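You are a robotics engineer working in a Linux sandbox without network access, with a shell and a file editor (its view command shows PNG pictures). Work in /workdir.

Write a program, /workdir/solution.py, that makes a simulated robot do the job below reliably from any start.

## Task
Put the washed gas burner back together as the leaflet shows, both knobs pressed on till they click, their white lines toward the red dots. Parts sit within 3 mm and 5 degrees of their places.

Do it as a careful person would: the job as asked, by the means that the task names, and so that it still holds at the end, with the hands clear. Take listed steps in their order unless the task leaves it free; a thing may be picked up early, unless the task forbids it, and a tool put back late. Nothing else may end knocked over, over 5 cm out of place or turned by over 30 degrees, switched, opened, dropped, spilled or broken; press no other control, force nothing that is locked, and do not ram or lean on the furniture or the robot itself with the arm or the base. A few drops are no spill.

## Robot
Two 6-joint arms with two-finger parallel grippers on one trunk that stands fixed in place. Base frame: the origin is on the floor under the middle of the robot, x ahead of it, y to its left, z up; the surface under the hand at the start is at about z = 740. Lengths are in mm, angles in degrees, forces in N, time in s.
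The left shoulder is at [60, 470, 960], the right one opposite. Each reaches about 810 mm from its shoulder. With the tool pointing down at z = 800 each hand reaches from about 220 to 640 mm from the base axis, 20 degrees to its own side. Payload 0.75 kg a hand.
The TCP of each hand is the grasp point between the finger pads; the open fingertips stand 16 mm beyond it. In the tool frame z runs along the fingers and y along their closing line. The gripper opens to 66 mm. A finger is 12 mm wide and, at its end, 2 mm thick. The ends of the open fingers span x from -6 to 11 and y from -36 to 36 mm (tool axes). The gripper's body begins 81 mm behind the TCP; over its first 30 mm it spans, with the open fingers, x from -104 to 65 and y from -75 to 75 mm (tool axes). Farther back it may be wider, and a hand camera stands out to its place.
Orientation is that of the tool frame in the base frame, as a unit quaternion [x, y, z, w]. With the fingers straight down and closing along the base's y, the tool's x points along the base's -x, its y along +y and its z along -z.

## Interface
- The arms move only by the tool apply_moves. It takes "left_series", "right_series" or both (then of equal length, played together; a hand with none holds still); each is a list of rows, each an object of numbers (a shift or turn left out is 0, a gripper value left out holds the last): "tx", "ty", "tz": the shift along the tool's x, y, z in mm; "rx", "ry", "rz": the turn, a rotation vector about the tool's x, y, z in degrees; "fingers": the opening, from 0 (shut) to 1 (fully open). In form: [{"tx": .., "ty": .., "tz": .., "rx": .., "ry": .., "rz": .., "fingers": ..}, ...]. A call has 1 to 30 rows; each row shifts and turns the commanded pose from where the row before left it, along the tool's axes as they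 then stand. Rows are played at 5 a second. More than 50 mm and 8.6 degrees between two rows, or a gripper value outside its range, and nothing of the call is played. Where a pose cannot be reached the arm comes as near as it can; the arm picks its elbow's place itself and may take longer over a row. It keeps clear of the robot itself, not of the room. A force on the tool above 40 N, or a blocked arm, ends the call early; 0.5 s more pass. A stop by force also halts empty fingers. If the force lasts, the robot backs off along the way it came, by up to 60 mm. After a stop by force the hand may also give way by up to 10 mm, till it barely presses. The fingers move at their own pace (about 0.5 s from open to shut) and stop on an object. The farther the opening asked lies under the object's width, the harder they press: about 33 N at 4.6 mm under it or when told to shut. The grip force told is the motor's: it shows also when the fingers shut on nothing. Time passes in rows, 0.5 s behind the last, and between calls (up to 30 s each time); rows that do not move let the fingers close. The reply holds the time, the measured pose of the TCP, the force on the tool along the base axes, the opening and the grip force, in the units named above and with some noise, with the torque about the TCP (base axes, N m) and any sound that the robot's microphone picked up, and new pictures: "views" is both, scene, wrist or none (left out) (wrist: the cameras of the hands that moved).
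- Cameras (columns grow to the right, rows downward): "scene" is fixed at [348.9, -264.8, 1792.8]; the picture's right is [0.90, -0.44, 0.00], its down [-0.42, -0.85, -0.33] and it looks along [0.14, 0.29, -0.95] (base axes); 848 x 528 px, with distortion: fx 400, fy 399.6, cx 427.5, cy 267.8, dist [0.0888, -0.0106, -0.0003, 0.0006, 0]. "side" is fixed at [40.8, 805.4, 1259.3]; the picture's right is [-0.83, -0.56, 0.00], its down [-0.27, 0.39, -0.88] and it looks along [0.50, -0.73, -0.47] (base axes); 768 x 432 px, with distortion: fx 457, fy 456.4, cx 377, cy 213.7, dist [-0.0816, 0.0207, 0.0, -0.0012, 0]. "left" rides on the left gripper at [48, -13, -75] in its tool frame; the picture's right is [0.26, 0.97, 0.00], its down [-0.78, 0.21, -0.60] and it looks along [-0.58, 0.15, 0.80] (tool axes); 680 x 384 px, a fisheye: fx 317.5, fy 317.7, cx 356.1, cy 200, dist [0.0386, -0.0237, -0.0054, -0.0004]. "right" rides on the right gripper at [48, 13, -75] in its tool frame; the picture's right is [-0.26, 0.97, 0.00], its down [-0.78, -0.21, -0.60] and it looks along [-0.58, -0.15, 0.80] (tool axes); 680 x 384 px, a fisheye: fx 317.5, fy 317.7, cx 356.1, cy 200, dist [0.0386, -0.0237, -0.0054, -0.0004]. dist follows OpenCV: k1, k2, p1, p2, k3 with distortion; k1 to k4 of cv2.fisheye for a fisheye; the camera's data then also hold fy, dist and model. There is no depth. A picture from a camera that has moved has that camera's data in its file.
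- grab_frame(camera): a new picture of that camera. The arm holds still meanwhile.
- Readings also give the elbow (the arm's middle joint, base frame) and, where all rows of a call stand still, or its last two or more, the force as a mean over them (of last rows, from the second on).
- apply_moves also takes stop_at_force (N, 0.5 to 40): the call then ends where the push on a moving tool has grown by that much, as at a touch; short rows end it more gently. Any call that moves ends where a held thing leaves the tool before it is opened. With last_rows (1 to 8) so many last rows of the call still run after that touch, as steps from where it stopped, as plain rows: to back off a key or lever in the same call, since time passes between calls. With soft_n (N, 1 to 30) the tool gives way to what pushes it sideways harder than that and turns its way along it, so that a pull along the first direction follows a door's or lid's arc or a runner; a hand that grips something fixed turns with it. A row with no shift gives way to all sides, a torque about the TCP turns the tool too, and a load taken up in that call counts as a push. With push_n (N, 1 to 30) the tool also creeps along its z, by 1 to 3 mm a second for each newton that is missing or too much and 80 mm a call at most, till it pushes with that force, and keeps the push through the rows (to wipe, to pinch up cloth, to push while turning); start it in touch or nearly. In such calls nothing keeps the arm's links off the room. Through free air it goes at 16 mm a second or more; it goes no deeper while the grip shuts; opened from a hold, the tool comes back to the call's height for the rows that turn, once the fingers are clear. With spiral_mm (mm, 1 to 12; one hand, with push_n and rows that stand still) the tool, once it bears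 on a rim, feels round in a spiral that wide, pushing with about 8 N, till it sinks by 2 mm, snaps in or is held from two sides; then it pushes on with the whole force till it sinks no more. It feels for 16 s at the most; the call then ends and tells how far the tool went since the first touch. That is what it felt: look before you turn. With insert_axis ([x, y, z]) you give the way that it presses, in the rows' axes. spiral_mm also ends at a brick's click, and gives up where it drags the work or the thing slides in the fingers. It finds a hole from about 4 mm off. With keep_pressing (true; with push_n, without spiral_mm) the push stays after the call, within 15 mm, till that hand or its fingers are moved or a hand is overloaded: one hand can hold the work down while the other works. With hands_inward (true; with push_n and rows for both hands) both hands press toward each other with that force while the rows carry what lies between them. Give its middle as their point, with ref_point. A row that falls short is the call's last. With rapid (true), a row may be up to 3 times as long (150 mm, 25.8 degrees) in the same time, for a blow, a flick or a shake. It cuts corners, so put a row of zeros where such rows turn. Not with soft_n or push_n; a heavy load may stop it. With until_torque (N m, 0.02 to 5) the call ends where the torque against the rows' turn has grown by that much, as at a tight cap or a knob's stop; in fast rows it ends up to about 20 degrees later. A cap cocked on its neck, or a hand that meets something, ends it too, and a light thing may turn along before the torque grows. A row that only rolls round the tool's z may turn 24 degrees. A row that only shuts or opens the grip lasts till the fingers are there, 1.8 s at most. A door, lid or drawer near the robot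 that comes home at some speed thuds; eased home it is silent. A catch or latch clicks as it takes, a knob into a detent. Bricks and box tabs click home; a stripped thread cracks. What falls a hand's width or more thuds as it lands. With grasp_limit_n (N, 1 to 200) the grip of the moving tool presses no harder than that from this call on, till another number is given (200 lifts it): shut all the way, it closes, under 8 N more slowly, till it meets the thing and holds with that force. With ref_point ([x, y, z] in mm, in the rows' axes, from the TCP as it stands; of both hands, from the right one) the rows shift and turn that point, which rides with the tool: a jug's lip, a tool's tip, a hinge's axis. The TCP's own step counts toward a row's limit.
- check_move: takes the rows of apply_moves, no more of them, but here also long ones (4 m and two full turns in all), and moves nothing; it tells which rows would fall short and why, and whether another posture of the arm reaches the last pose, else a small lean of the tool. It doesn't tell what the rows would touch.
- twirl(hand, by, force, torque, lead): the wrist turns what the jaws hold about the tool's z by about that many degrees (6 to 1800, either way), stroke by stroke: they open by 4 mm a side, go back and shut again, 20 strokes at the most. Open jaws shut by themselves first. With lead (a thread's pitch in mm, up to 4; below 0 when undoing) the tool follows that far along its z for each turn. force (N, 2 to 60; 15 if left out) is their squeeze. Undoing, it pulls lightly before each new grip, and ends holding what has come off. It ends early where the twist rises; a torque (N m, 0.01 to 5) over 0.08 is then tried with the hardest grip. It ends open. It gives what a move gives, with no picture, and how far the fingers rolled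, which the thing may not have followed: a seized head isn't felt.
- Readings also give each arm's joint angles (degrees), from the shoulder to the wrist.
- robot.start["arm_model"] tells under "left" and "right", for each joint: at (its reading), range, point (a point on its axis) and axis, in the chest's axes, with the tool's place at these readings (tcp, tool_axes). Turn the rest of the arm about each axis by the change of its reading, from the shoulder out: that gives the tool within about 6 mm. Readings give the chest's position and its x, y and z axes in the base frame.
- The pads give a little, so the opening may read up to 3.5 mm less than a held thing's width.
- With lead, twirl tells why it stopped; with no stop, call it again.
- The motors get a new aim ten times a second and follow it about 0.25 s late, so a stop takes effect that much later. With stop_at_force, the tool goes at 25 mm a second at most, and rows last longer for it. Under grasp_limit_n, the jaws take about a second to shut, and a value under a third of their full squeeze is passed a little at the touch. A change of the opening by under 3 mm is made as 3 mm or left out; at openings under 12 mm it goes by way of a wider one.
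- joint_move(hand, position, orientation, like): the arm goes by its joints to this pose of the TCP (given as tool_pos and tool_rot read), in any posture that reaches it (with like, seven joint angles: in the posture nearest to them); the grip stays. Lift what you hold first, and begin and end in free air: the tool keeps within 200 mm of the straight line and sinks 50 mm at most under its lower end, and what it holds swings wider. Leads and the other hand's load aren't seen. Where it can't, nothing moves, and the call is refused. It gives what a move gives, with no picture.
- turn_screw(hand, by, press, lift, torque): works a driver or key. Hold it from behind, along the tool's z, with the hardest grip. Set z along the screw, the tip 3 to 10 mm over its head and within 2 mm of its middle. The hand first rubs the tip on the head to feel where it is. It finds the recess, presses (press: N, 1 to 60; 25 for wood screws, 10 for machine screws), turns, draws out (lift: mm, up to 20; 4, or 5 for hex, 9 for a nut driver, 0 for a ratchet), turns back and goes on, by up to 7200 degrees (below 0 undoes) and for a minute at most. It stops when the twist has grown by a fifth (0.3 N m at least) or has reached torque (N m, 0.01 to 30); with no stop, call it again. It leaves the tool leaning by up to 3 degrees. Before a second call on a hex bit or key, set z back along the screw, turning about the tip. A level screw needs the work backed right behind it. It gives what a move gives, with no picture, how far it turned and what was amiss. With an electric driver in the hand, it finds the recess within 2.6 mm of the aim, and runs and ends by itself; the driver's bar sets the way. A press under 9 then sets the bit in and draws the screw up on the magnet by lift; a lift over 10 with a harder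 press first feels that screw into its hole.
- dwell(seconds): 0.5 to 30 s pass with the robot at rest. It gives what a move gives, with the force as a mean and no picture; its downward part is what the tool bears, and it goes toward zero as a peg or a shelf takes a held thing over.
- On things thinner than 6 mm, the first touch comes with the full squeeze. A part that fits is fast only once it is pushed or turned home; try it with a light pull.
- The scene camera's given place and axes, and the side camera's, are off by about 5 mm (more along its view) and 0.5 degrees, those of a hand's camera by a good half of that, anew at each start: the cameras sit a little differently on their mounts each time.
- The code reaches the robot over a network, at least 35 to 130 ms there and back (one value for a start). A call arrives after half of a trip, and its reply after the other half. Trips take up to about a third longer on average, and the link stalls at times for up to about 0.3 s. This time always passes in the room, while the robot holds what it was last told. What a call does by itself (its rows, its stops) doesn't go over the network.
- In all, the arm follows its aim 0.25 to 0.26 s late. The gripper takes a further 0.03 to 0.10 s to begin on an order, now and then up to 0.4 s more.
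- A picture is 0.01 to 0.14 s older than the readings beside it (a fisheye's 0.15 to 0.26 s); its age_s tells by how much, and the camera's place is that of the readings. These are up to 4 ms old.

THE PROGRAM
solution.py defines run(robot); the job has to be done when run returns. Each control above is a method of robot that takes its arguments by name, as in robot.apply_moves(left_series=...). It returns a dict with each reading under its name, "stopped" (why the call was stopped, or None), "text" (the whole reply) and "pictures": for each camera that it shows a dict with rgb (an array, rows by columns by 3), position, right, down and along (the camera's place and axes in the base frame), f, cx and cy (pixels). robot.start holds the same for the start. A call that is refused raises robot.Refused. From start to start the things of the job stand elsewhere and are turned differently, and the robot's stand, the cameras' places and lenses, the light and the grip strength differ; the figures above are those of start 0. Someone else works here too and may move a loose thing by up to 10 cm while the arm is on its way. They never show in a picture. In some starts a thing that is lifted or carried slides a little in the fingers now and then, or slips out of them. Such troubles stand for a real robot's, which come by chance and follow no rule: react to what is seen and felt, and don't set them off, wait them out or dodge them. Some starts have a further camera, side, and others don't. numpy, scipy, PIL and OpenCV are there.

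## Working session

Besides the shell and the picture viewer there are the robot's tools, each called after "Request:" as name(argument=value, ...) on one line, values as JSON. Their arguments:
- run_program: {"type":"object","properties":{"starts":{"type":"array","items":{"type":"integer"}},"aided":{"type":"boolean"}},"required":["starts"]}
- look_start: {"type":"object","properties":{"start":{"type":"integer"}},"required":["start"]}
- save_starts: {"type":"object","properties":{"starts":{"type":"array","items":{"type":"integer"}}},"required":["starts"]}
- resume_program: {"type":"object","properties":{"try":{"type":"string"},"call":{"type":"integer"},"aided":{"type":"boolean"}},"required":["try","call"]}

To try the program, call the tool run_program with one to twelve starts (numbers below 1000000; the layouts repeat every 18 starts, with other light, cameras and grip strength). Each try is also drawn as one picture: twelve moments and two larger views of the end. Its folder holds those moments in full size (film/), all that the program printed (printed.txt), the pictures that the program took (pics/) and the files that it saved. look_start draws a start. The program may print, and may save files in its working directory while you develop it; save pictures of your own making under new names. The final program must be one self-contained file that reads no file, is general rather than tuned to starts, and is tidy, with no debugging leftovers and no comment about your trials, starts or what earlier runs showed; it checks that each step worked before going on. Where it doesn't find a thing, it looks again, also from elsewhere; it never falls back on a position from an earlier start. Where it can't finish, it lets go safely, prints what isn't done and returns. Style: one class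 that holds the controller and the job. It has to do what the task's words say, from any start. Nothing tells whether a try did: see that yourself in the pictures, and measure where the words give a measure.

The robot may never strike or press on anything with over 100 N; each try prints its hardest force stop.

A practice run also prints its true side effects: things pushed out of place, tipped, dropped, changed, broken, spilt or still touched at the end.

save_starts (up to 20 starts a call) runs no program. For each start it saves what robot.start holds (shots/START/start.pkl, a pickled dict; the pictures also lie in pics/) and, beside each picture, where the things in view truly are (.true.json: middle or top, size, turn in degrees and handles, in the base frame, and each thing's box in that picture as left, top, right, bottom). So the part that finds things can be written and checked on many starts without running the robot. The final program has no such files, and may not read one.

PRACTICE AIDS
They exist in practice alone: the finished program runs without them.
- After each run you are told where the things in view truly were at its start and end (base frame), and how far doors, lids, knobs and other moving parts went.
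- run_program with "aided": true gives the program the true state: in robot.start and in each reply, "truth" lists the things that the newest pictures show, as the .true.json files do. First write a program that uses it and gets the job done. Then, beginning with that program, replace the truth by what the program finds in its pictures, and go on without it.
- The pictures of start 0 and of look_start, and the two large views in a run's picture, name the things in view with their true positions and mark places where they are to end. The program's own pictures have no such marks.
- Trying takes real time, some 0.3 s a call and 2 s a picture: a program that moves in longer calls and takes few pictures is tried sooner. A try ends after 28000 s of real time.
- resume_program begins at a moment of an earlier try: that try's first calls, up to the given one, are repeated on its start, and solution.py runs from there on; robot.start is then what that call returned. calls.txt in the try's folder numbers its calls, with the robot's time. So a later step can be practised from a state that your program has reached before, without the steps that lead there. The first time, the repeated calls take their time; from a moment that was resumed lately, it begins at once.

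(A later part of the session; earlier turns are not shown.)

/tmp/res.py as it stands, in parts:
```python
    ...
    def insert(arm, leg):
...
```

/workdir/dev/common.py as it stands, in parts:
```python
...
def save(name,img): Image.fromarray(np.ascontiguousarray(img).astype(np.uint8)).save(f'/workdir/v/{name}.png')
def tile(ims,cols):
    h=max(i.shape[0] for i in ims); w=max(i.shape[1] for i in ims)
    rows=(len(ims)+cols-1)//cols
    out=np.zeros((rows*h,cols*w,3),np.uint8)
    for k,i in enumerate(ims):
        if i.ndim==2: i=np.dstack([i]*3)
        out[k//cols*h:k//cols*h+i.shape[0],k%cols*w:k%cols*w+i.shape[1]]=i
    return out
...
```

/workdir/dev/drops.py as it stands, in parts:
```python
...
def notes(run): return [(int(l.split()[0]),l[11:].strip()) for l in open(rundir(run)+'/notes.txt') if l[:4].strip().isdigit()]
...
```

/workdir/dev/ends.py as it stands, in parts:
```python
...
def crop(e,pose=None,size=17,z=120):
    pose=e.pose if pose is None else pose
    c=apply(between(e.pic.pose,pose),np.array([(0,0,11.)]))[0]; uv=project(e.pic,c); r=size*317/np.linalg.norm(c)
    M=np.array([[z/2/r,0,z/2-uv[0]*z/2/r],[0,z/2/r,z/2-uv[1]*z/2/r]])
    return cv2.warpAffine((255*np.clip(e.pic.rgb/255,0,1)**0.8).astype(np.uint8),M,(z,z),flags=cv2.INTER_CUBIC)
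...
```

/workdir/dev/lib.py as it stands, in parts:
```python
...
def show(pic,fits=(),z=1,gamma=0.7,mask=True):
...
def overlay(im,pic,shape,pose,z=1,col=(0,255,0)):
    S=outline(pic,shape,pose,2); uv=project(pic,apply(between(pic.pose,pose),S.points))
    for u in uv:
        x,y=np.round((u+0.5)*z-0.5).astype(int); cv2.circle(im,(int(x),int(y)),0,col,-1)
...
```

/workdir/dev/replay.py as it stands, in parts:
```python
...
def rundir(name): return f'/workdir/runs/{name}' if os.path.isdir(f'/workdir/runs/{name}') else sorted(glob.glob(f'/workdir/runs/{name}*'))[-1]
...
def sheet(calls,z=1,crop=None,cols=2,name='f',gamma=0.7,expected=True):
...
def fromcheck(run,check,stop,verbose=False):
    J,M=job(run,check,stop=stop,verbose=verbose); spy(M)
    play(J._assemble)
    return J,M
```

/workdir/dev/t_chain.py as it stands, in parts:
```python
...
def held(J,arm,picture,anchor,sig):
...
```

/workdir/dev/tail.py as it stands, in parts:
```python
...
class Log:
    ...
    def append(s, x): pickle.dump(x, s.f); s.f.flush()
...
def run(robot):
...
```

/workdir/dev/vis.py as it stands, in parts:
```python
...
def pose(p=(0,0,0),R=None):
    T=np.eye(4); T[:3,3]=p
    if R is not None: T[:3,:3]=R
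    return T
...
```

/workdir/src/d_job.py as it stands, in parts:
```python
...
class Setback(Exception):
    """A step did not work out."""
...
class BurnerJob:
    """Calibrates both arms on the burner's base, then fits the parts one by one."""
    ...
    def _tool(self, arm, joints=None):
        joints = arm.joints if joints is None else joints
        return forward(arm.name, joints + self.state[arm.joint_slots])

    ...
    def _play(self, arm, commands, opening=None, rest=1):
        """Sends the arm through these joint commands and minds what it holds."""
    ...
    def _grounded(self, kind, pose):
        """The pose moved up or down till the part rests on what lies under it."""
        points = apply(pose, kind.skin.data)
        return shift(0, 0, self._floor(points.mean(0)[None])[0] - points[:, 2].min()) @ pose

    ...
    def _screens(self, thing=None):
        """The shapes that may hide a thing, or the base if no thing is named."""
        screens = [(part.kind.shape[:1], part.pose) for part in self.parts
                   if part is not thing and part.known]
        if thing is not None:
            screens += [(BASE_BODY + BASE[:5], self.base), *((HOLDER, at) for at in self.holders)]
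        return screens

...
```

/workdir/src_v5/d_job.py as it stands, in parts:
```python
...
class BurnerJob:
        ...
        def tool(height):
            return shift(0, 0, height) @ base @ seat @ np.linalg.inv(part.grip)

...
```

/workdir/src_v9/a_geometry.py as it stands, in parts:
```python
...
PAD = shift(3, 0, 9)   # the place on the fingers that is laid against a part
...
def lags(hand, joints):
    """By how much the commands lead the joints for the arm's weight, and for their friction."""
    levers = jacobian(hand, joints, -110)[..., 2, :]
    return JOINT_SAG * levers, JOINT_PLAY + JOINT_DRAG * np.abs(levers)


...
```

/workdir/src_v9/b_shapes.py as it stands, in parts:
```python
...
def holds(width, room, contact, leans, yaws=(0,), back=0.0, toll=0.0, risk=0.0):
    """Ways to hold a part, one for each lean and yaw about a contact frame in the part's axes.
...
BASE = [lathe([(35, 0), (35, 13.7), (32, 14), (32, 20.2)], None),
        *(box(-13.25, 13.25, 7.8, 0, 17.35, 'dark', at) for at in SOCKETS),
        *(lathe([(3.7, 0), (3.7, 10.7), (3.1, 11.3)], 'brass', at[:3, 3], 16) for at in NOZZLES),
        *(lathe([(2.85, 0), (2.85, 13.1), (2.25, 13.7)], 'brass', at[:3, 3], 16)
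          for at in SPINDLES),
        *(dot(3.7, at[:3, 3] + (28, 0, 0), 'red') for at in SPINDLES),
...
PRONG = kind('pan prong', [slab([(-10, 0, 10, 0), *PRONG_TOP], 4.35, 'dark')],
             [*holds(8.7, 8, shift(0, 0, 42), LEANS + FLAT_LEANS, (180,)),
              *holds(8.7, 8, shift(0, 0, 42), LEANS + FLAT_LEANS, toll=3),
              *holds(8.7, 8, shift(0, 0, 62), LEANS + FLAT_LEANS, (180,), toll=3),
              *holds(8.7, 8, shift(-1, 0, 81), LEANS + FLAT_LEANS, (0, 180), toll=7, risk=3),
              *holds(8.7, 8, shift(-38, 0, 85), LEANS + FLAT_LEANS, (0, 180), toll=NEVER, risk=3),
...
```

```bash
cd /workdir && dev/p 021_start184 648 878 955 1071; dev/n 021_start185 690 1180 | grep -v creep | cut -c1-200 | grep -v " base " | head -100
```

```text
 690 1196 held 0.71 0.84 116 [ 2.33 0.55 0.19 -0.24 -2.57 -4.68] opening 8.40
 698 1204 inserted 0 [0. 0.] [-2.27 -0.19 17.44 -0.11 0.7 0.22] False
 700 1205 held 0.89 0.89 116 [-0.23 -0.09 -0.1 0.01 0.45 -0.42] opening 8.40
 709 1213 inserted 1 [1.25 1. ] [-1.32 0.42 17.23 -0.13 0.36 -0.18] False
 711 1214 held 0.90 0.90 124 [ 0.04 0.11 -0.02 0.23 0.18 -0.02] opening 8.40
 720 1222 inserted 2 [-1.25 -1.5 ] [-0.32 0.78 16.27 -0.34 0.47 -0.77] False
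 722 1223 held 0.88 0.88 120 [ 0.13 -0.02 -0.03 0.03 0.11 -0.05] opening 8.40
 732 1232 inserted 3 [-2. -1.75] [ 0.46 0.49 16.26 -0.33 0.95 -0.6 ] False
 734 1234 held 0.91 0.91 120 [ 0.1 -0.03 -0.01 0.01 0.12 -0.02] opening 8.40
 743 1241 inserted 4 [2. 2.] [-5.1 0.75 17.41 0.11 0.96 -0.32] False
 745 1243 held 0.90 0.90 125 [ 0.11 -0.04 -0.01 0. 0.03 -0.02] opening 8.40
 754 1250 inserted 5 [1. 2.25] [-4.57 -1.42 17.48 -0.28 1.1 0.25] False
 756 1252 held 0.91 0.91 122 [ 0.34 0.04 -0.02 0.03 -0.21 -0.05] opening 8.40
 765 1260 inserted 6 [-2.5 -0.25] [-0.1 -2.91 18.04 -0.26 0.66 0.2 ] False
 767 1261 held 0.91 0.91 127 [-0.06 -0.07 0.02 -0.05 0.21 0.03] opening 8.40
 777 1270 inserted 7 [-3.25 -2.75] [ 1.05 -1. 17.37 0.12 1.05 -0.05] False
 779 1272 held 0.91 0.91 120 [ 0.08 -0.03 -0.01 -0.01 0.01 -0.01] opening 8.40
 788 1279 inserted 8 [-2.75 -0.75] [ 1.38 -2.1 17.69 -0.44 0.63 0.08] False
 790 1281 held 0.92 0.92 120 [ 0.21 0.01 -0.01 0.01 -0.13 -0.04] opening 8.40
 799 1289 inserted 9 [ 2.25 -0.75] [-3.39 1.38 17.1 -0.29 0.56 -0.1 ] False
 800 1290 SETBACK the pan prong does not go in
 800 1290 MOVE pan prong _put right 7.35 8 35.00 q [ 44.96 22.99 99.24 13.5 17.97 -16.1 ]
 802 1293 held 0.93 0.93 122 [ 0.14 0.01 -0.02 0. -0.04 -0.01] opening 8.40
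 810 1300 inserted 0 [0. 0.] [-0.69 0.87 16.77 0.04 0.26 -0.09] False
 812 1301 held 0.86 0.86 129 [ 0.31 0.06 0.02 0.19 -0.34 0.04] opening 8.40
 819 1307 inserted 1 [0.75 1. ] [-1.17 -0.39 17.46 -0.17 -0.14 0.1 ] False
 821 1309 held 0.87 0.87 126 [ 0.3 -0.03 0.03 -0.03 -0.3 0. ] opening 8.40
 830 1317 inserted 2 [-1.5 -1.25] [ 1. 0.02 16.47 -0.28 0.88 0.33] False
 832 1318 held 0.93 0.93 134 [ 0.43 0.04 -0.01 0.03 -0.43 -0.04] opening 8.40
 841 1326 inserted 3 [1.75 1.5 ] [-4.96 -1.04 17.47 -0.19 0.75 0.44] False
 843 1327 held 0.92 0.92 124 [ 0.19 -0.01 0.03 -0.02 -0.15 0.05] opening 8.40
 852 1335 inserted 4 [2. 0.75] [-4.63 0.27 17.52 -0.51 0.99 0.62] False
 854 1336 held 0.94 0.94 131 [ 0.19 -0. 0.01 -0. -0.21 0.02] opening 8.40
 864 1345 inserted 5 [-2.25 -2.5 ] [ 1.12 -0.99 17.08 -0.76 1.19 0.51] False
 866 1346 held 0.91 0.91 122 [ 0.1 -0.03 0.02 -0.04 -0.07 -0. ] opening 8.40
 876 1355 inserted 6 [-1. -2.75] [ 0.7 0.06 16.25 -0.87 1.03 -0.13] False
 878 1356 held 0.91 0.91 124 [ 0.21 -0.02 -0.02 -0.01 -0.17 -0.02] opening 8.40
 887 1364 inserted 7 [2.5 0.25] [-3.71 0.42 17.39 0.05 0.64 0.08] False
 889 1366 held 0.88 0.88 134 [-0.09 -0. 0.02 0.01 0.13 0.04] opening 8.40
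 896 1372 inserted 8 [3.5 2.75] [-4.82 -0.91 17.48 -0.41 -0.2 0.3 ] False
 898 1373 held 0.91 0.91 132 [ 0.07 0. -0.01 0. -0.05 -0.01] opening 8.40
 908 1382 inserted 9 [3.5 2.75] [-7.23 1.05 17.42 -0.17 1.37 0.34] False
 909 1383 SETBACK the pan prong does not go in
 909 1383 MOVE pan prong _put right 12.05 8 35.00 q [ 44.89 23.11 100.29 18.5 14.79 -21.6 ]
 911 1386 held 0.69 0.93 115 [ 2.73 0.28 -5.24 0.31 -3.25 0.05] opening 8.40
 921 1395 inserted 0 [0. 0.] [-3.31 -0.77 17.07 -0.54 1.57 0.51] False
 923 1396 held 0.93 0.93 122 [ 0.24 0. -0. 0. -0.22 0.04] opening 8.40
 933 1405 inserted 1 [-0.75 -1. ] [-4. -1.01 17.06 -0.43 1.17 0.6 ] False
 935 1406 held 0.90 0.90 126 [ 0.09 -0.04 -0.01 -0.03 -0.06 0. ] opening 8.40
 945 1415 inserted 2 [1.25 0.75] [-4.93 -0.97 17.4 -0.59 1.61 1. ] False
 947 1416 held 0.93 0.93 121 [ 0.02 -0.02 0.02 -0.02 0. 0.02] opening 8.40
 957 1425 inserted 3 [1. 0.] [-4.6 0.2 17.24 -0.8 1.49 0.52] False
 959 1427 held 0.92 0.92 125 [ 0.16 0.02 0.01 0.02 -0.13 0. ] opening 8.40
 969 1435 inserted 4 [ 0.25 -1. ] [-2.68 -0.28 16.61 -0.53 1.23 0.98] False
 971 1437 held 0.93 0.93 120 [ 0.09 -0.01 0. -0.01 -0.1 0.05] opening 8.40
 981 1446 inserted 5 [-0.25 -1.5 ] [-4.19 -0.55 17.19 -0.42 1.41 1.03] False
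 983 1447 held 0.93 0.93 121 [-0. -0.01 -0.02 -0. -0.01 -0.02] opening 8.40
 994 1457 inserted 6 [ 0. -1.5] [ 0.08 -0.1 16.62 -0.8 1.17 0.71] False
 996 1458 held 0.92 0.92 120 [ 0.31 0.08 0.01 0.11 -0.31 -0.02] opening 8.40
1006 1467 inserted 7 [-2.25 -3. ] [ 1.39 -1.6 17.16 -0.62 1.48 0.75] False
1008 1469 held 0.91 0.91 122 [ 0.24 0.04 -0.01 0.03 -0.19 -0.03] opening 8.40
1018 1477 inserted 8 [ 1.25 -1.25] [-3.43 -0.87 16.85 -0.57 1.37 0.75] False
1020 1479 held 0.92 0.92 121 [ 0.15 -0.03 0. -0.02 -0.17 0.04] opening 8.40
1030 1487 inserted 9 [3. 1.25] [-5.61 -1.23 17.38 -0.47 1.32 0.91] False
1031 1489 SETBACK the pan prong does not go in
1031 1489 MOVE pan prong _pass left 14.28 147 120.00 q [ 32.97 -14.72 114.78 0.48 79.6 2.6 ]
1034 1498 held 0.78 0.78 173 [ 0.66 0.14 0.01 0.17 -0.67 -0.01] opening 8.40
1038 1509 measure pan prong 0.70 60 [ 369.77 45.57 1080.87] 117.50 77.95 [ 2.12 0.68 -1.77]
1050 1519 closed 8.50 8.70
1058 1534 held 0.91 0.91 35 [ 0.15 -0.45 -0.25 -0.36 -0.65 -0.06] opening 8.50
1058 1534 MOVE pan prong _pass right 8.28 168 38.00 q [-33.62 -14.97 115.3 -0.81 79.68 -2.6 ]
1060 1538 held 0.56 0.90 30 [13.28 -2.53 9.56 -0.21 -2.37 0.02] opening 8.40
1064 1548 measure pan prong 0.80 138 [ 384.2 47.13 1084.78] 107.66 85.28 [ 5.3 2.4 -8.31]
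1082 1563 closed 19.60 20
1090 1580 held 0.68 0.68 237 [-0.13 0.15 0.06 0.97 0.8 -0.08] opening 19.60
1090 1580 MOVE pan prong _put right 3.29 168 38.00 q [ 42.29 17.89 79.7 59.3 52.1 -18.7 ]
1093 1591 held 0.50 0.74 156 [ 0.51 4.43 -8.75 0.93 0.96 0.52] opening 19.30
1100 1597 inserted 0 [0. 0.] [-1.45 1.49 21.47 0.52 0.17 -0.17] False
1102 1598 held 0.77 0.77 162 [ 0.46 -0. -0.56 -0.13 -0.13 -0.07] opening 19.30
1109 1605 inserted 1 [0. 0.] [-1.32 0.08 21.21 0.09 -0.37 0.16] False
1111 1606 held 0.76 0.76 163 [ 0.1 -0.07 -0.04 -0.06 0.07 0.06] opening 19.30
1120 1614 inserted 2 [0. 0.25] [-1.18 0.69 20.97 0.37 -0.19 -0.15] False
1122 1615 held 0.76 0.76 165 [-0.14 -0.35 -0.03 -0.26 0.18 0.12] opening 19.30
1131 1623 inserted 3 [-0.75 1. ] [-0.91 -0.5 20.76 0.54 0.7 0. ] False
1133 1624 held 0.75 0.75 170 [ 0.09 0.12 -0.02 0.07 0.13 0.08] opening 19.30
1140 1631 inserted 4 [1.75 0.5 ] [-2.26 1.42 21.2 0.36 0.2 0.35] False
1142 1632 held 0.72 0.72 170 [0.02 0.21 0.2 0.18 0.2 0.09] opening 19.30
1148 1638 inserted 5 [-2.25 0.5 ] [ 1.39 -1.5 21.23 0.54 -0.73 -0.11] False
1150 1639 held 0.78 0.78 147 [-0.08 -0.08 -0.16 -0.1 -0.15 -0.09] opening 19.30
1165 1652 inserted 6 [ 2.25 -2. ] [ 0.32 3.35 2.92 0.51 0.14 -0.25] False
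1166 1652 held 0.70 0.70 135 [ 0.17 -0.11 -0.15 -0.12 -0.04 -0.06] opening 19.30
1166 1652 sits 3.00 [0.4 3.17 2.85] 0.41 -0.31
1170 1656 placed pan prong 0.93 0.93 71 [ 0.04 0.45 0.1 -2.29 -2.04 -1.17]
1170 1656 sits 0.63 [0.04 0.45 0.1 ] 3.07 -1.17
1170 1656 checkpoint 8
1172 1661 tray 1.00 167 [-0.52 -0.39]
1172 1661 measure pan prong 0.93 112 [ 584.86 -231.79 754.21] -90.80 62.76 [-0.19 0.21 0.02]
1172 1661 TRUTH [593.0, -180.0, 753.0] tilt 63 yaw -90.00 est [ 585.54 -179.92 755.04] 62.76 [0.01 0.89 0.46]
1172 1661 sits -47.10 [-215.37 -218.1 -56. ] 62.76 -138.73
1172 1661 MOVE pan prong _pick right 20.78 18 90.00 q [ 35.87 41.96 60.01 -18.41 64.43 -116. ]
```

View /workdir/v/f.png

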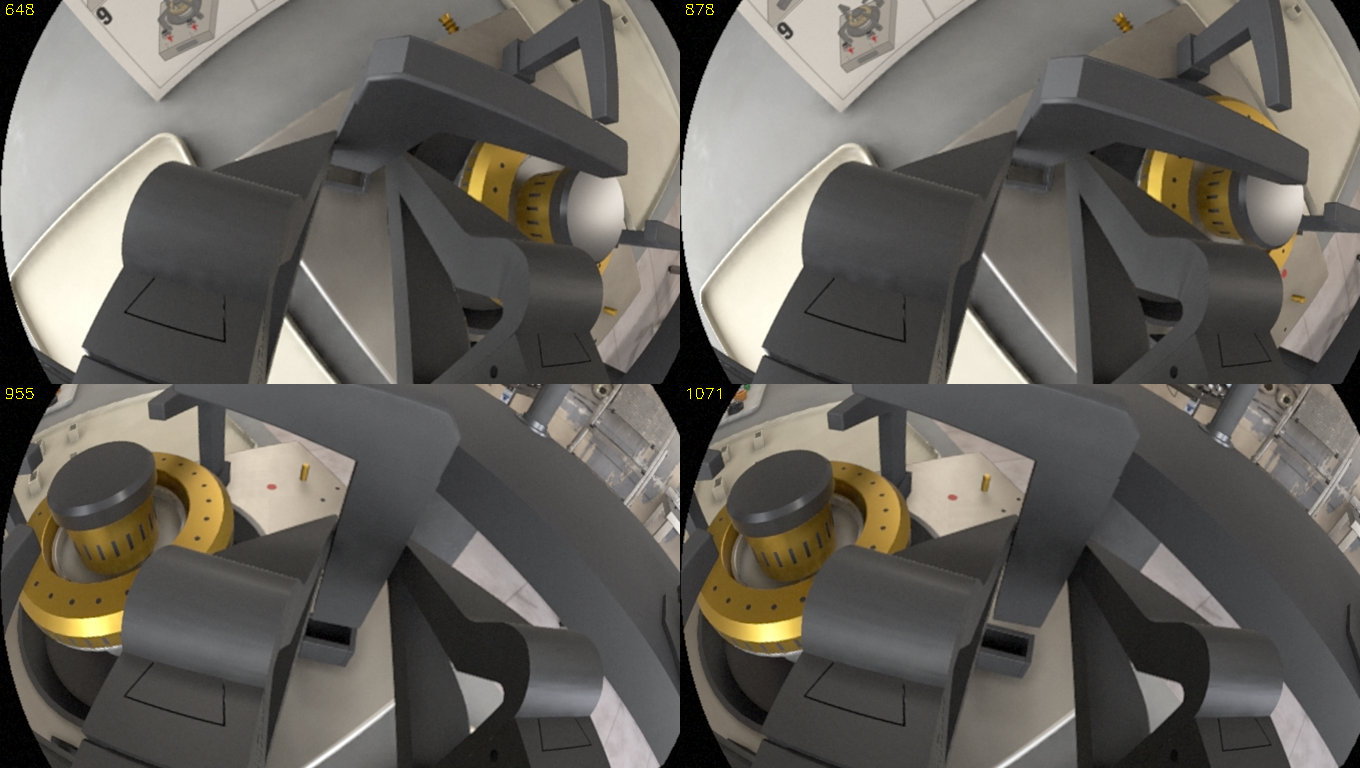

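```bash
cd /workdir && cat dev/lib.py | head -60; dev/x <<'E'
J,M=fromcheck('021_start184',8,1075)
print(M.n)
sheet([648,878,955,1071],z=2,crop=(200,0,540,330),cols=2,expected=False)
E
```

```text
import sys,pickle,glob,time,json,os
import numpy as np,cv2
from PIL import Image
np.set_printoptions(precision=2,suppress=True,linewidth=190)
say=lambda *a: None
exec(''.join(open(f).read() for f in sorted(glob.glob('/workdir/src/[a-d]_*.py'))))
from common import load,truth,save,tile,runlog,pics
def reading(L,i):
    while 'left_tool_pos' not in L[i][2]: i-=1
    return L[i][2]
def toolpose(r,h):
    T=shift(r[h+'_tool_pos']); T[:3,:3]=Rotation.from_quat(r[h+'_tool_rot']).as_matrix(); return T
def show(pic,fits=(),z=1,gamma=0.7,mask=True):
    im=(255*np.clip(pic.rgb/255.,0,1)**gamma).astype(np.uint8)
    if mask: im[cv2.Canny(pic.free*255,50,100)>0]=(0,128,255)
    im=cv2.resize(im,None,fx=z,fy=z,interpolation=cv2.INTER_CUBIC)
    for f in fits:
        if f.count:
            for u,g in zip(f.uv,f.good):
                x,y=np.round((u+0.5)*z-0.5).astype(int); cv2.circle(im,(int(x),int(y)),0 if z<3 else 1,(0,255,0) if g else (255,0,255),-1)
    return im
def overlay(im,pic,shape,pose,z=1,col=(0,255,0)):
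    S=outline(pic,shape,pose,2); uv=project(pic,apply(between(pic.pose,pose),S.points))
    for u in uv:
        x,y=np.round((u+0.5)*z-0.5).astype(int); cv2.circle(im,(int(x),int(y)),0,col,-1)
NAMES={'drip bowl':BOWL,'mixer tube':TUBE,'burner head':HEAD,'flame ring':RING,'burner crown':CROWN,'burner cap':CAP,'pan prong':PRONG,'gas knob':KNOB}
def true_things(TH):
    out=[];B=None
    for t in TH:
        n=t['name']
        if n=='boiling ring': B=shift(*t['centre'][:2],PLATE)@turn('z',t['yaw']+90)@shift(19,0,0)
        elif n in NAMES:
            k=NAMES[n]; T=shift(*t['centre'][:2],t['foot_top_z'][0])@turn('z',t['yaw']+(90 if k is KNOB else 0))
            if k is PRONG: T=shift(*t['centre'][:2],744)@turn('z',t['yaw'])@shift(23,0,0)
            out.append((k,T))
    return B,out
ended: Done('end of log')
1075
```

View /workdir/v/f.png

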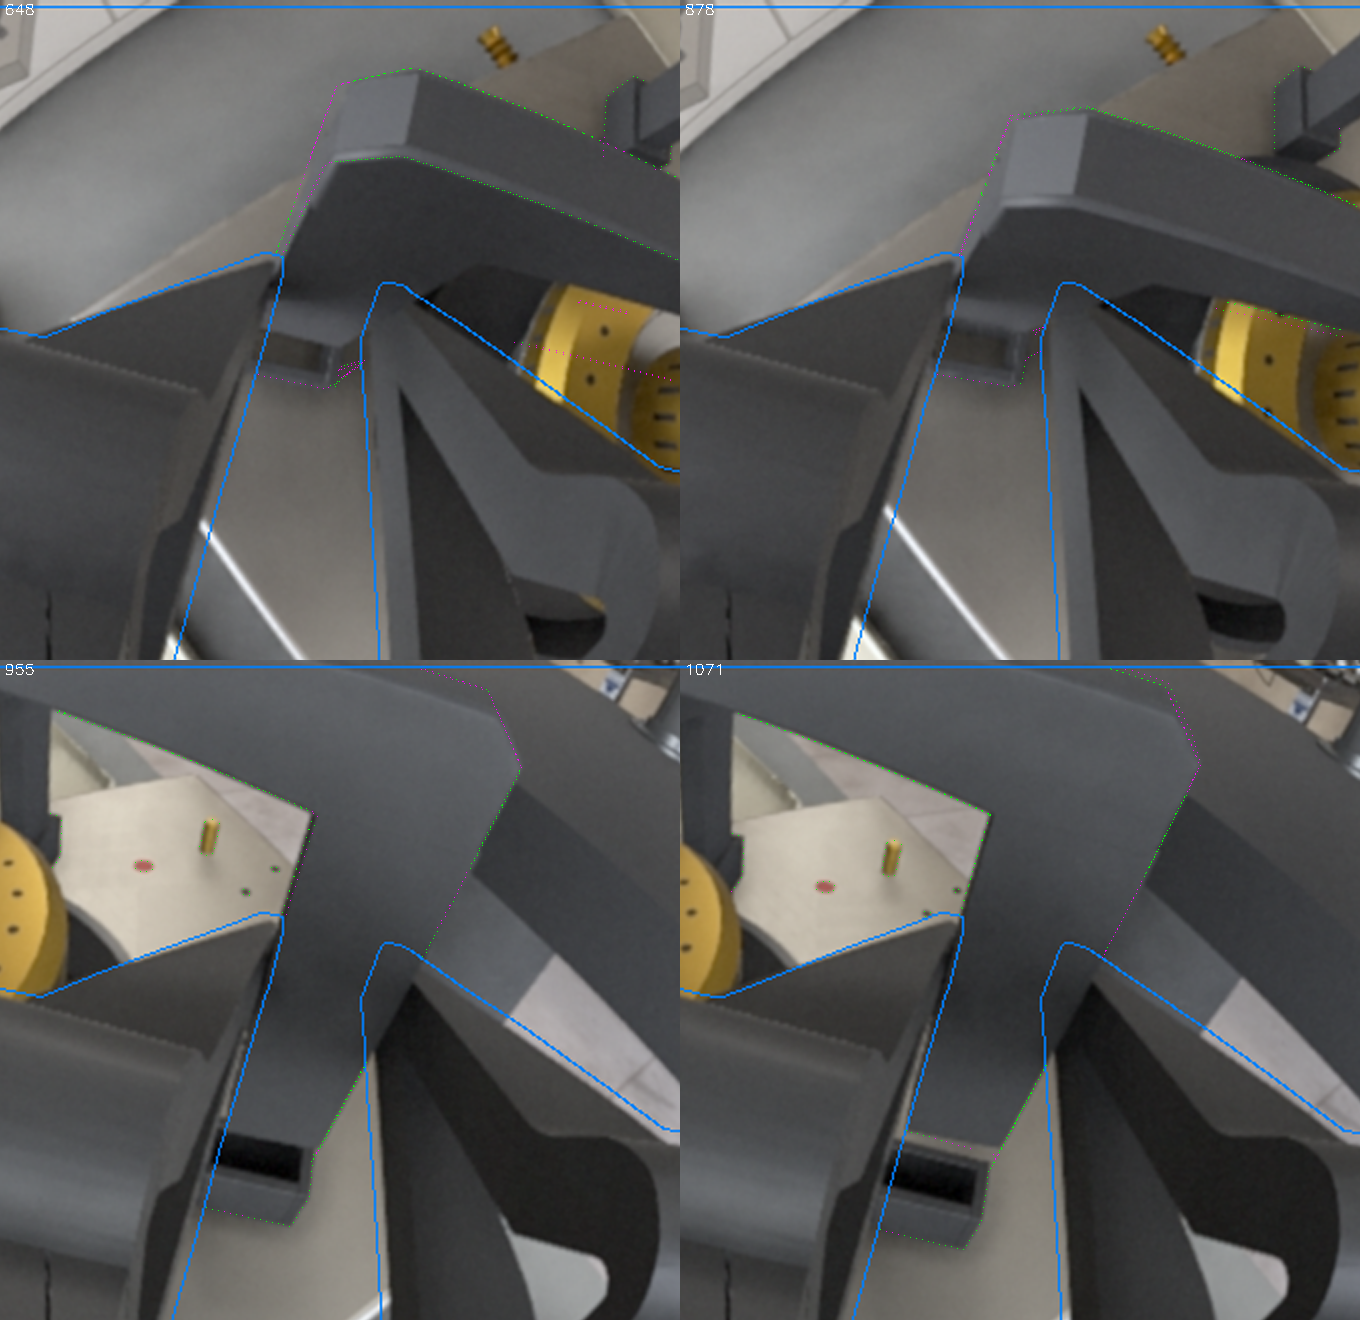

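```bash
cd /workdir && dev/n 021_start185 660 700 | grep -v creep | cut -c1-200; cat >> dev/replay.py <<'E'
HELD=[]
def spy_held():
    orig=BurnerJob._measure_held
    def f(self,arm,picture):
        before=self._tool(arm)@arm.held.grip
        orig(self,arm,picture); HELD.append((self.robot.n,picture,arm.held.kind,before,arm.held.pose.copy(),self._tool(arm),self.base,arm.held.grasp,self._screens(arm.held)))
    BurnerJob._measure_held=f
def heldsheet(calls,z=2,crop=(200,0,540,330),cols=2):
    ims=[]
    for n in calls:
        h=[h for h in HELD if h[0]==n][0]
        im=show(h[1],[],z); overlay(im,h[1],h[2].shape,h[3],z,(255,255,0)); overlay(im,h[1],h[2].shape,h[4],z,(0,255,0)); overlay(im,h[1],BASE,h[6],z,(255,0,0))
        if crop: im=im[crop[1]*z:crop[3]*z,crop[0]*z:crop[2]*z].copy()
        cv2.putText(im,str(n),(4,14),0,0.5,(255,255,255),1); ims.append(im)
    save('f',tile(ims,cols))
E
dev/x <<'E'
spy_held()
J,M=fromcheck('021_start185',7,1100)
print(M.n,[h[0] for h in HELD])
E
```

```text
 660 1144 measure pan prong 0.95 113 [ 585.38 -232.05 753.38] -90.63 60.96 [-0.57 -0.03 0.49]
 660 1144 measure pan prong 0.79 132 [ 583.48 -231.08 754.4 ] -90.38 62.65 [-1.89 0.97 1.02]
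 660 1144 measure pan prong 0.95 113 [ 585.25 -231.83 755.45] -90.56 62.25 [-0.7 0.18 -2.44]
 660 1144 measure pan prong 0.82 132 [ 583.59 -231.21 754.31] -90.53 62.81 [-1.66 0.62 -1.14]
 660 1144 measure pan prong 0.67 114 [ 587.79 -134.01 752.88] 89.74 60.36 [ 1.84 0.43 -0. ]
 660 1144 measure pan prong 0.20 133 [ 588.13 -132.74 751.75] 90.19 59.03 [ 0.35 1.27 -1.13]
 660 1144 measure pan prong 0.71 115 [ 587.8 -133.04 754.24] 90.19 58.75 [ 1.85 1.4 -3.65]
 660 1144 measure pan prong 0.29 133 [ 587.68 -130.23 744.16] 90.14 51.22 [ -0.12 2.81 -10.07]
 660 1144 measure pan prong 0.75 112 [ 585.48 -236.41 753.1 ] 90.01 88.77 [-0.47 -0.69 -1.1 ]
 660 1144 measure pan prong 0.21 134 [ 586.74 -235.43 753.41] 90.31 88.90 [1.25 0.98 0.31]
 660 1144 measure pan prong 0.68 116 [ 585.1 -235.17 760.57] 89.14 90.28 [-0.85 0.56 1.37]
 660 1144 measure pan prong 0.23 142 [ 583.11 -234.34 763.77] 87.89 84.46 [-1.98 0.83 3.2 ]
 660 1144 measure pan prong 0.52 88 [ 582.72 -211.64 836.85] 145.23 176.01 [2.05 0.26 0.03]
 660 1144 measure pan prong 0.08 132 [ 581.69 -212.48 837.08] 133.59 175.13 [-1.04 -0.84 0.23]
 660 1144 measure pan prong 0.60 109 [ 593.42 -223.51 840.82] -140.24 174.46 [ 12.74 -11.61 -0.99]
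 660 1144 measure pan prong 0.14 137 [ 593.05 -223.82 841.16] -138.58 174.53 [-0.36 -0.31 0.34]
 660 1144 measure pan prong 0.48 111 [ 579.93 -215.09 744.38] -93.67 1.70 [ -3.02 -10.86 -0.22]
 660 1144 measure pan prong 0.32 147 [ 578.43 -201.45 744.34] -91.26 2.26 [-4.52 2.78 -0.26]
 660 1144 measure pan prong 0.50 115 [ 588.62 -205.05 744.51] -93.02 7.53 [ 5.67 -0.82 -4.69]
 660 1144 measure pan prong 0.21 136 [ 586.66 -219.86 745.27] -93.46 6.55 [ -1.97 -14.81 0.77]
 660 1144 measure pan prong 0.95 113 [ 585.37 -232.03 753.46] -90.60 61.03 [ 2.42 -0.01 0.58]
 660 1144 measure pan prong 0.79 132 [ 583.46 -231.07 754.45] -90.33 62.68 [-1.91 0.96 0.98]
 660 1144 measure pan prong 0.95 113 [ 585.24 -231.83 755.5 ] -90.52 62.25 [ 2.29 0.18 -2.38]
 660 1144 measure pan prong 0.80 132 [ 583.52 -231.14 754.42] -90.43 62.82 [-1.72 0.7 -1.08]
 660 1144 measure pan prong 0.23 143 [ 579.92 -237.84 748.46] -21.16 89.97 [-8.7 3.16 -0.09]
 660 1144 measure pan prong 0.49 118 [ 585.29 -240.6 749.75] -39.29 91.14 [-3.32 0.4 1.2 ]
 660 1144 measure pan prong 0.26 145 [ 583.93 -236.33 757.12] -24.96 91.12 [-4.69 4.67 3.57]
 660 1144 measure pan prong 0.48 130 [ 580.17 -239.81 753.87] -36.20 90.43 [-8.45 1.19 0.32]
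 660 1144 measure pan prong 0.14 142 [ 559.57 -136.3 748.46] 46.86 89.83 [-18.76 -8.22 -0.09]
 660 1144 measure pan prong 0.51 119 [ 571.59 -129.83 749.87] 54.99 91.91 [-6.74 -1.75 1.32]
 660 1144 measure pan prong 0.13 146 [ 549.58 -132.58 749.08] 77.14 84.12 [-28.75 -4.5 -4.47]
 660 1144 measure pan prong 0.65 116 [ 566.48 -133.18 763.62] 59.96 99.35 [-11.85 -5.1 10.07]
 660 1144 measure pan prong 0.58 109 [ 584.88 -249.59 754.04] 88.72 89.62 [ 7.18 -5.09 -0.16]
 660 1144 measure pan prong 0.19 130 [ 586.62 -246.95 753.89] 89.17 89.04 [ 1.74 2.64 -0.15]
 660 1144 measure pan prong 0.60 106 [ 584.66 -251.19 753.53] 89.98 83.79 [ 6.96 -6.69 -5.67]
 660 1144 measure pan prong 0.44 135 [ 585.56 -243.95 746.67] 89.13 64.03 [ 0.9 7.24 -6.86]
 660 1144 measure pan prong 0.07 143 [ 620.7 -152.18 748.34] -27.04 89.91 [-14.42 8.28 -0.21]
 660 1144 measure pan prong 0.34 125 [ 631.14 -160.64 748.71] -30.00 90.08 [-3.98 -0.18 0.16]
 660 1144 measure pan prong 0.12 147 [ 644.94 -166.83 755.1 ] -28.38 87.06 [ 9.82 -6.37 1.55]
 660 1144 measure pan prong 0.45 110 [ 650.02 -172.49 743.1 ] -57.83 80.91 [ 14.9 -12.03 -10.45]
 660 1144 measure pan prong 0.95 112 [ 585.38 -232.01 753.54] -90.65 61.23 [-0.05 0.03 0.23]
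 660 1144 measure pan prong 0.81 132 [ 583.5 -231.09 754.42] -90.50 62.78 [-1.88 0.92 0.88]
 660 1144 measure pan prong 0.95 113 [ 585.26 -231.85 755.31] -90.60 62.16 [-0.17 0.19 -3. ]
 660 1144 measure pan prong 0.81 132 [ 583.62 -231.24 754.28] -90.55 62.82 [-1.64 0.61 -1.03]
 660 1144 sought pan prong True 0.85 [ 583.77 -179.22 755.23] [0. 0.89 0.46]
 660 1144 TRUTH [593.0, -180.0, 753.0] tilt 63 yaw -90.00 est [ 583.77 -179.22 755.23] 62.78 [0. 0.89 0.46]
 662 1160 tray 1.00 192 [-0.28 0.7 ]
 662 1160 measure pan prong 0.95 115 [ 526.87 -340.48 753.51] -91.18 60.98 [-0.58 0.44 -0. ]
 662 1160 measure pan prong 0.92 39 [ 585.06 -231.99 754.19] -90.49 62.79 [ 1.56 -0.9 -0.23]
 662 1160 TRUTH [536.0, -289.0, 755.0] tilt 61 yaw -91.00 est [ 527.84 -288.67 755.95] 60.98 [0.01 0.87 0.49]
 662 1160 sits -47.93 [138.66 247.39 -56.69] 60.98 40.86
 662 1160 MOVE pan prong _pick right 4.58 8 35.00 q [11.79 40.3 63.18 18.5 80.58 70.8 ]
 665 1170 measure pan prong 0.93 152 [ 527.24 -340.41 753.65] -91.05 60.88 [0.37 0.07 0.14]
 685 1187 closed 8.40 8.70
 687 1188 held 0.84 0.94 160 [-1.28 0.04 -1.96 0.02 -0.37 0.37] opening 8.40
 687 1188 MOVE pan prong _put right 2.87 8 35.00 q [ 29.25 47.86 66.18 -22.99 76.8 -50.1 ]
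 690 1196 base right 0.90 128 [ 0.5 -0.67 -0.2 -0.09 -0.05 -0.07]
 690 1196 held 0.71 0.84 116 [ 2.33 0.55 0.19 -0.24 -2.57 -4.68] opening 8.40
 698 1204 inserted 0 [0. 0.] [-2.27 -0.19 17.44 -0.11 0.7 0.22] False
 700 1205 base right 0.93 132 [ 0.38 -1.06 -0.43 -0.14 -0.06 -0.04]
 700 1205 held 0.89 0.89 116 [-0.23 -0.09 -0.1 0.01 0.45 -0.42] opening 8.40
ended: Done('diverged at 560: grab_frame vs apply_moves')
560 [558]
```

```bash
cd /workdir && cat >> dev/replay.py <<'E'
def with_drops(run):
    """Makes _pick repeat the harness's deliberate drops of that run."""
    import re
    marks={int(l.split()[0]) for l in open(rundir(run)+'/notes.txt') if 'TESTDROP' in l}
    orig=getattr(BurnerJob,'_pick0',BurnerJob._pick); BurnerJob._pick0=orig
    def f(self,part,move):
        orig(self,part,move); arm=move.arm
        if arm.held and self.robot.n+1 in marks:
            self._play(arm,[],None,1); arm.command=arm.joints+lags(arm.name,arm.joints)[0]
            arm.held,part.dropped,part.known=None,True,False
            self._play(arm,[],part.hold.width+16,rest=3); part.pose=self._grounded(part.kind,part.pose)
            raise Setback('test drop')
    BurnerJob._pick=f
_fromcheck=fromcheck
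def fromcheck(run,check,stop,verbose=False):
    with_drops(run); return _fromcheck(run,check,stop,verbose)
E
time dev/x <<'E'
spy_held()
J,M=fromcheck('021_start185',7,1100)
print(M.n,[h[0] for h in HELD])
heldsheet([687,690,722,1093],z=2,crop=(130,0,530,330))
E
```

```text
ended: Done('end of log')
1100 [558, 606, 651, 687, 690, 700, 711, 722, 734, 745, 756, 767, 779, 790, 802, 812, 821, 832, 843, 854, 866, 878, 889, 898, 911, 923, 935, 947, 959, 971, 983, 996, 1008, 1020, 1034, 1058, 1060, 1090, 1093]
real	2m8.929s
user	1m59.012s
sys	0m0.804s
```

View /workdir/v/f.png

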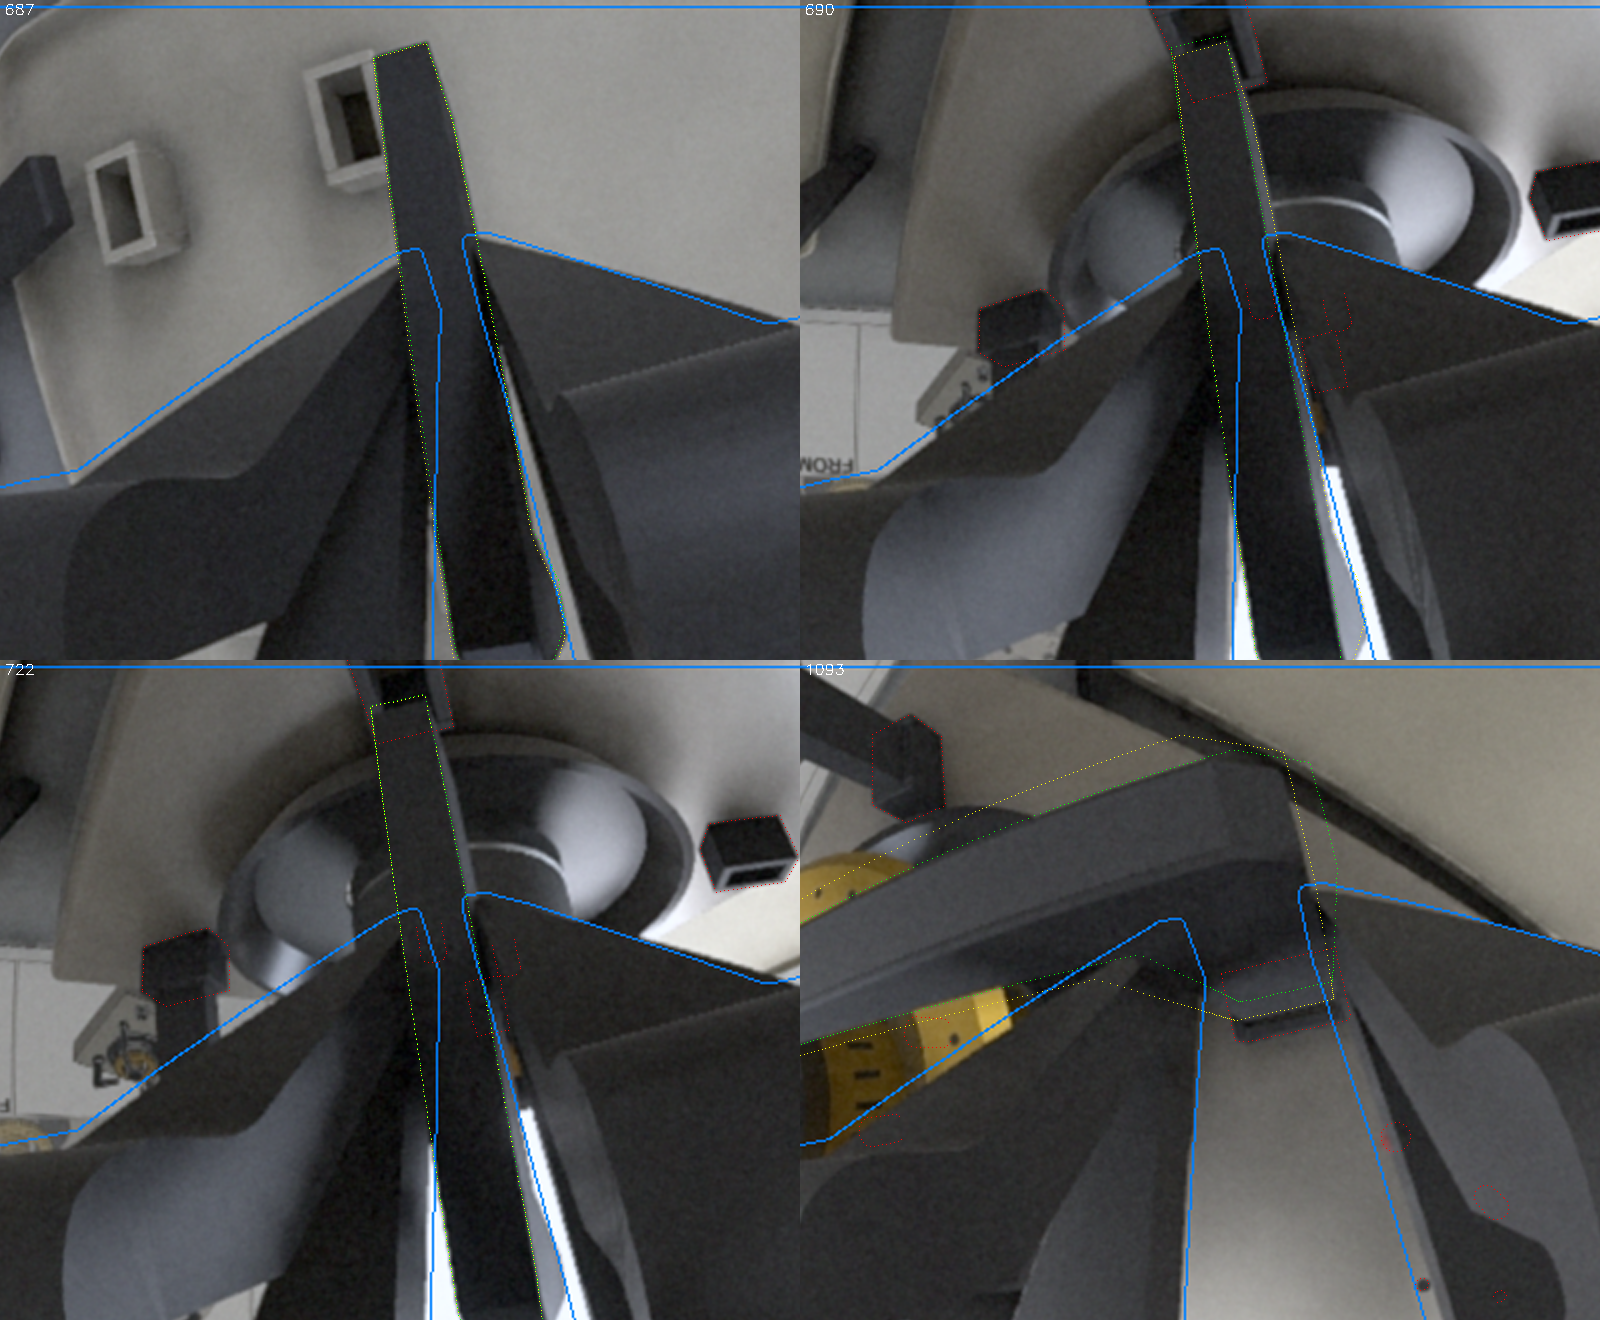

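```bash
cd /workdir && python - <<'E'
import glob,re,collections
st=collections.defaultdict(list)
for f in sorted(glob.glob('runs/02[01]*/notes.txt')):
    cur=None;n=0
    for l in open(f):
        m=re.search(r'MOVE (.*) (_\w+) (\w+) ([\d.]+) (\d+) ([\d.]+)',l)
        if m:
            cur=(m.group(1),m.group(2),m.group(3),int(m.group(5)),m.group(6)); 
            if m.group(2)=='_put': st[cur[0]].append([f.split('/')[1],l.split()[0],cur[2],cur[3],cur[4],0,''])
        if ' inserted ' in l: st[cur[0]][-1][5]+=1
        if 'SETBACK' in l and cur and cur[1]=='_put' : st[cur[0]][-1][6]=l.split('SETBACK')[1].strip()[-20:]; cur=None
        if 'checkpoint' in l: cur=None
for k,v in st.items():
    print(k,sorted(collections.Counter(x[5] for x in v).items()))
import sys; sys.path.insert(0,'dev')
from lib import *
by=collections.defaultdict(list)
for x in st['pan prong']: by[x[3]].append(x[5])
for g in sorted(by):
    T=PRONG.holds[g].tool@PAD
    print(g,PRONG.holds[g].width,T[:3,3],T[:3,2],T[:3,0],by[g])
for k in st:
    if k!='pan prong': print(k,[x for x in st[k] if x[5]>3])
E
```

```text
drip bowl [(1, 18), (2, 2)]
mixer tube [(1, 23), (2, 7), (3, 5), (7, 2)]
burner head [(1, 19)]
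flame ring [(0, 1), (1, 19)]
burner crown [(0, 2), (1, 18), (3, 1)]
burner cap [(0, 2), (1, 14), (2, 1), (3, 2), (5, 1), (8, 1)]
pan prong [(0, 2), (1, 57), (2, 2), (3, 6), (4, 1), (5, 1), (6, 1), (7, 1), (10, 7)]
knob [(0, 19), (1, 29), (2, 2), (3, 1), (4, 1)]
2 8.7 [ 0.  0. 42.] [ 0.34 -0.   -0.94] [ 0.94 -0.    0.34] [1]
3 8.7 [ 0.  0. 42.] [ 0.17 -0.   -0.98] [ 0.98 -0.    0.17] [1]
4 8.7 [ 0.  0. 42.] [-0.  0. -1.] [ 1. -0. -0.] [1, 1, 1, 3, 1, 1]
5 8.7 [ 0.  0. 42.] [-0.17  0.   -0.98] [ 0.98 -0.   -0.17] [1, 1, 1, 1]
6 8.7 [ 0.  0. 42.] [-0.34  0.   -0.94] [ 0.94 -0.   -0.34] [1, 1]
7 8.7 [ 0.  0. 42.] [-0.47  0.   -0.88] [ 0.88 -0.   -0.47] [3, 5, 2, 1]
8 8.7 [ 0.  0. 42.] [-0.57  0.   -0.82] [ 0.82 -0.   -0.57] [10, 10, 10]
11 8.7 [ 0.  0. 42.] [-0.81  0.   -0.59] [ 0.59 -0.   -0.81] [1]
21 8.7 [ 0.  0. 42.] [-0.57  0.   -0.82] [-0.82  0.    0.57] [1]
45 8.7 [ 0.  0. 62.] [-0.17  0.   -0.98] [ 0.98 -0.   -0.17] [3]
46 8.7 [ 0.  0. 62.] [-0.34  0.   -0.94] [ 0.94 -0.   -0.34] [3, 0, 1, 1]
47 8.7 [ 0.  0. 62.] [-0.47  0.   -0.88] [ 0.88 -0.   -0.47] [1]
48 8.7 [ 0.  0. 62.] [-0.57  0.   -0.82] [ 0.82 -0.   -0.57] [1]
68 8.7 [-1.  0. 81.] [ 0.57  0.   -0.82] [-0.82  0.   -0.57] [1]
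69 8.7 [-1.  0. 81.] [ 0.67  0.   -0.74] [-0.74  0.   -0.67] [3]
153 20 [ 0.  0. 40.] [-0.   -0.62 -0.79] [-0.   -0.79  0.62] [2, 1, 0, 1, 4, 1, 1, 1, 10, 10, 1, 1]
154 20 [ 0.  0. 40.] [ 0.    0.69 -0.72] [-0.   -0.72 -0.69] [1, 3, 6, 1, 1, 1, 1, 1, 1, 1, 1]
155 20 [ 0.  0. 40.] [ 0.    0.77 -0.64] [-0.   -0.64 -0.77] [1]
156 20 [ 0.  0. 40.] [ 0.    0.83 -0.56] [-0.   -0.56 -0.83] [1]
159 20 [ 0.  0. 40.] [-0.   -0.97 -0.26] [-0.   -0.26  0.97] [1]
168 20 [ 0.  0. 40.] [ 0.    0.62 -0.79] [0.   0.79 0.62] [1, 1, 1, 1, 1, 1, 7, 1]
169 20 [ 0.  0. 40.] [-0.   -0.69 -0.72] [ 0.    0.72 -0.69] [1, 1, 1, 1, 1, 1, 1, 1]
170 20 [ 0.  0. 40.] [-0.   -0.77 -0.64] [ 0.    0.64 -0.77] [1, 1]
174 20 [ 0.  0. 40.] [ 0.    0.97 -0.26] [0.   0.26 0.97] [10, 10]
drip bowl []
mixer tube [['020_start11', '187', 'left', 558, '54.00', 7, ''], ['021_start185', '214', 'left', 558, '54.00', 7, '']]
burner head []
flame ring []
burner crown []
burner cap [['020_start14', '416', 'right', 252, '48.00', 5, ''], ['021_start180', '445', 'right', 251, '48.00', 8, '']]
knob [['021_start184', '1301', 'left', 117, '0.00', 4, '']]
```

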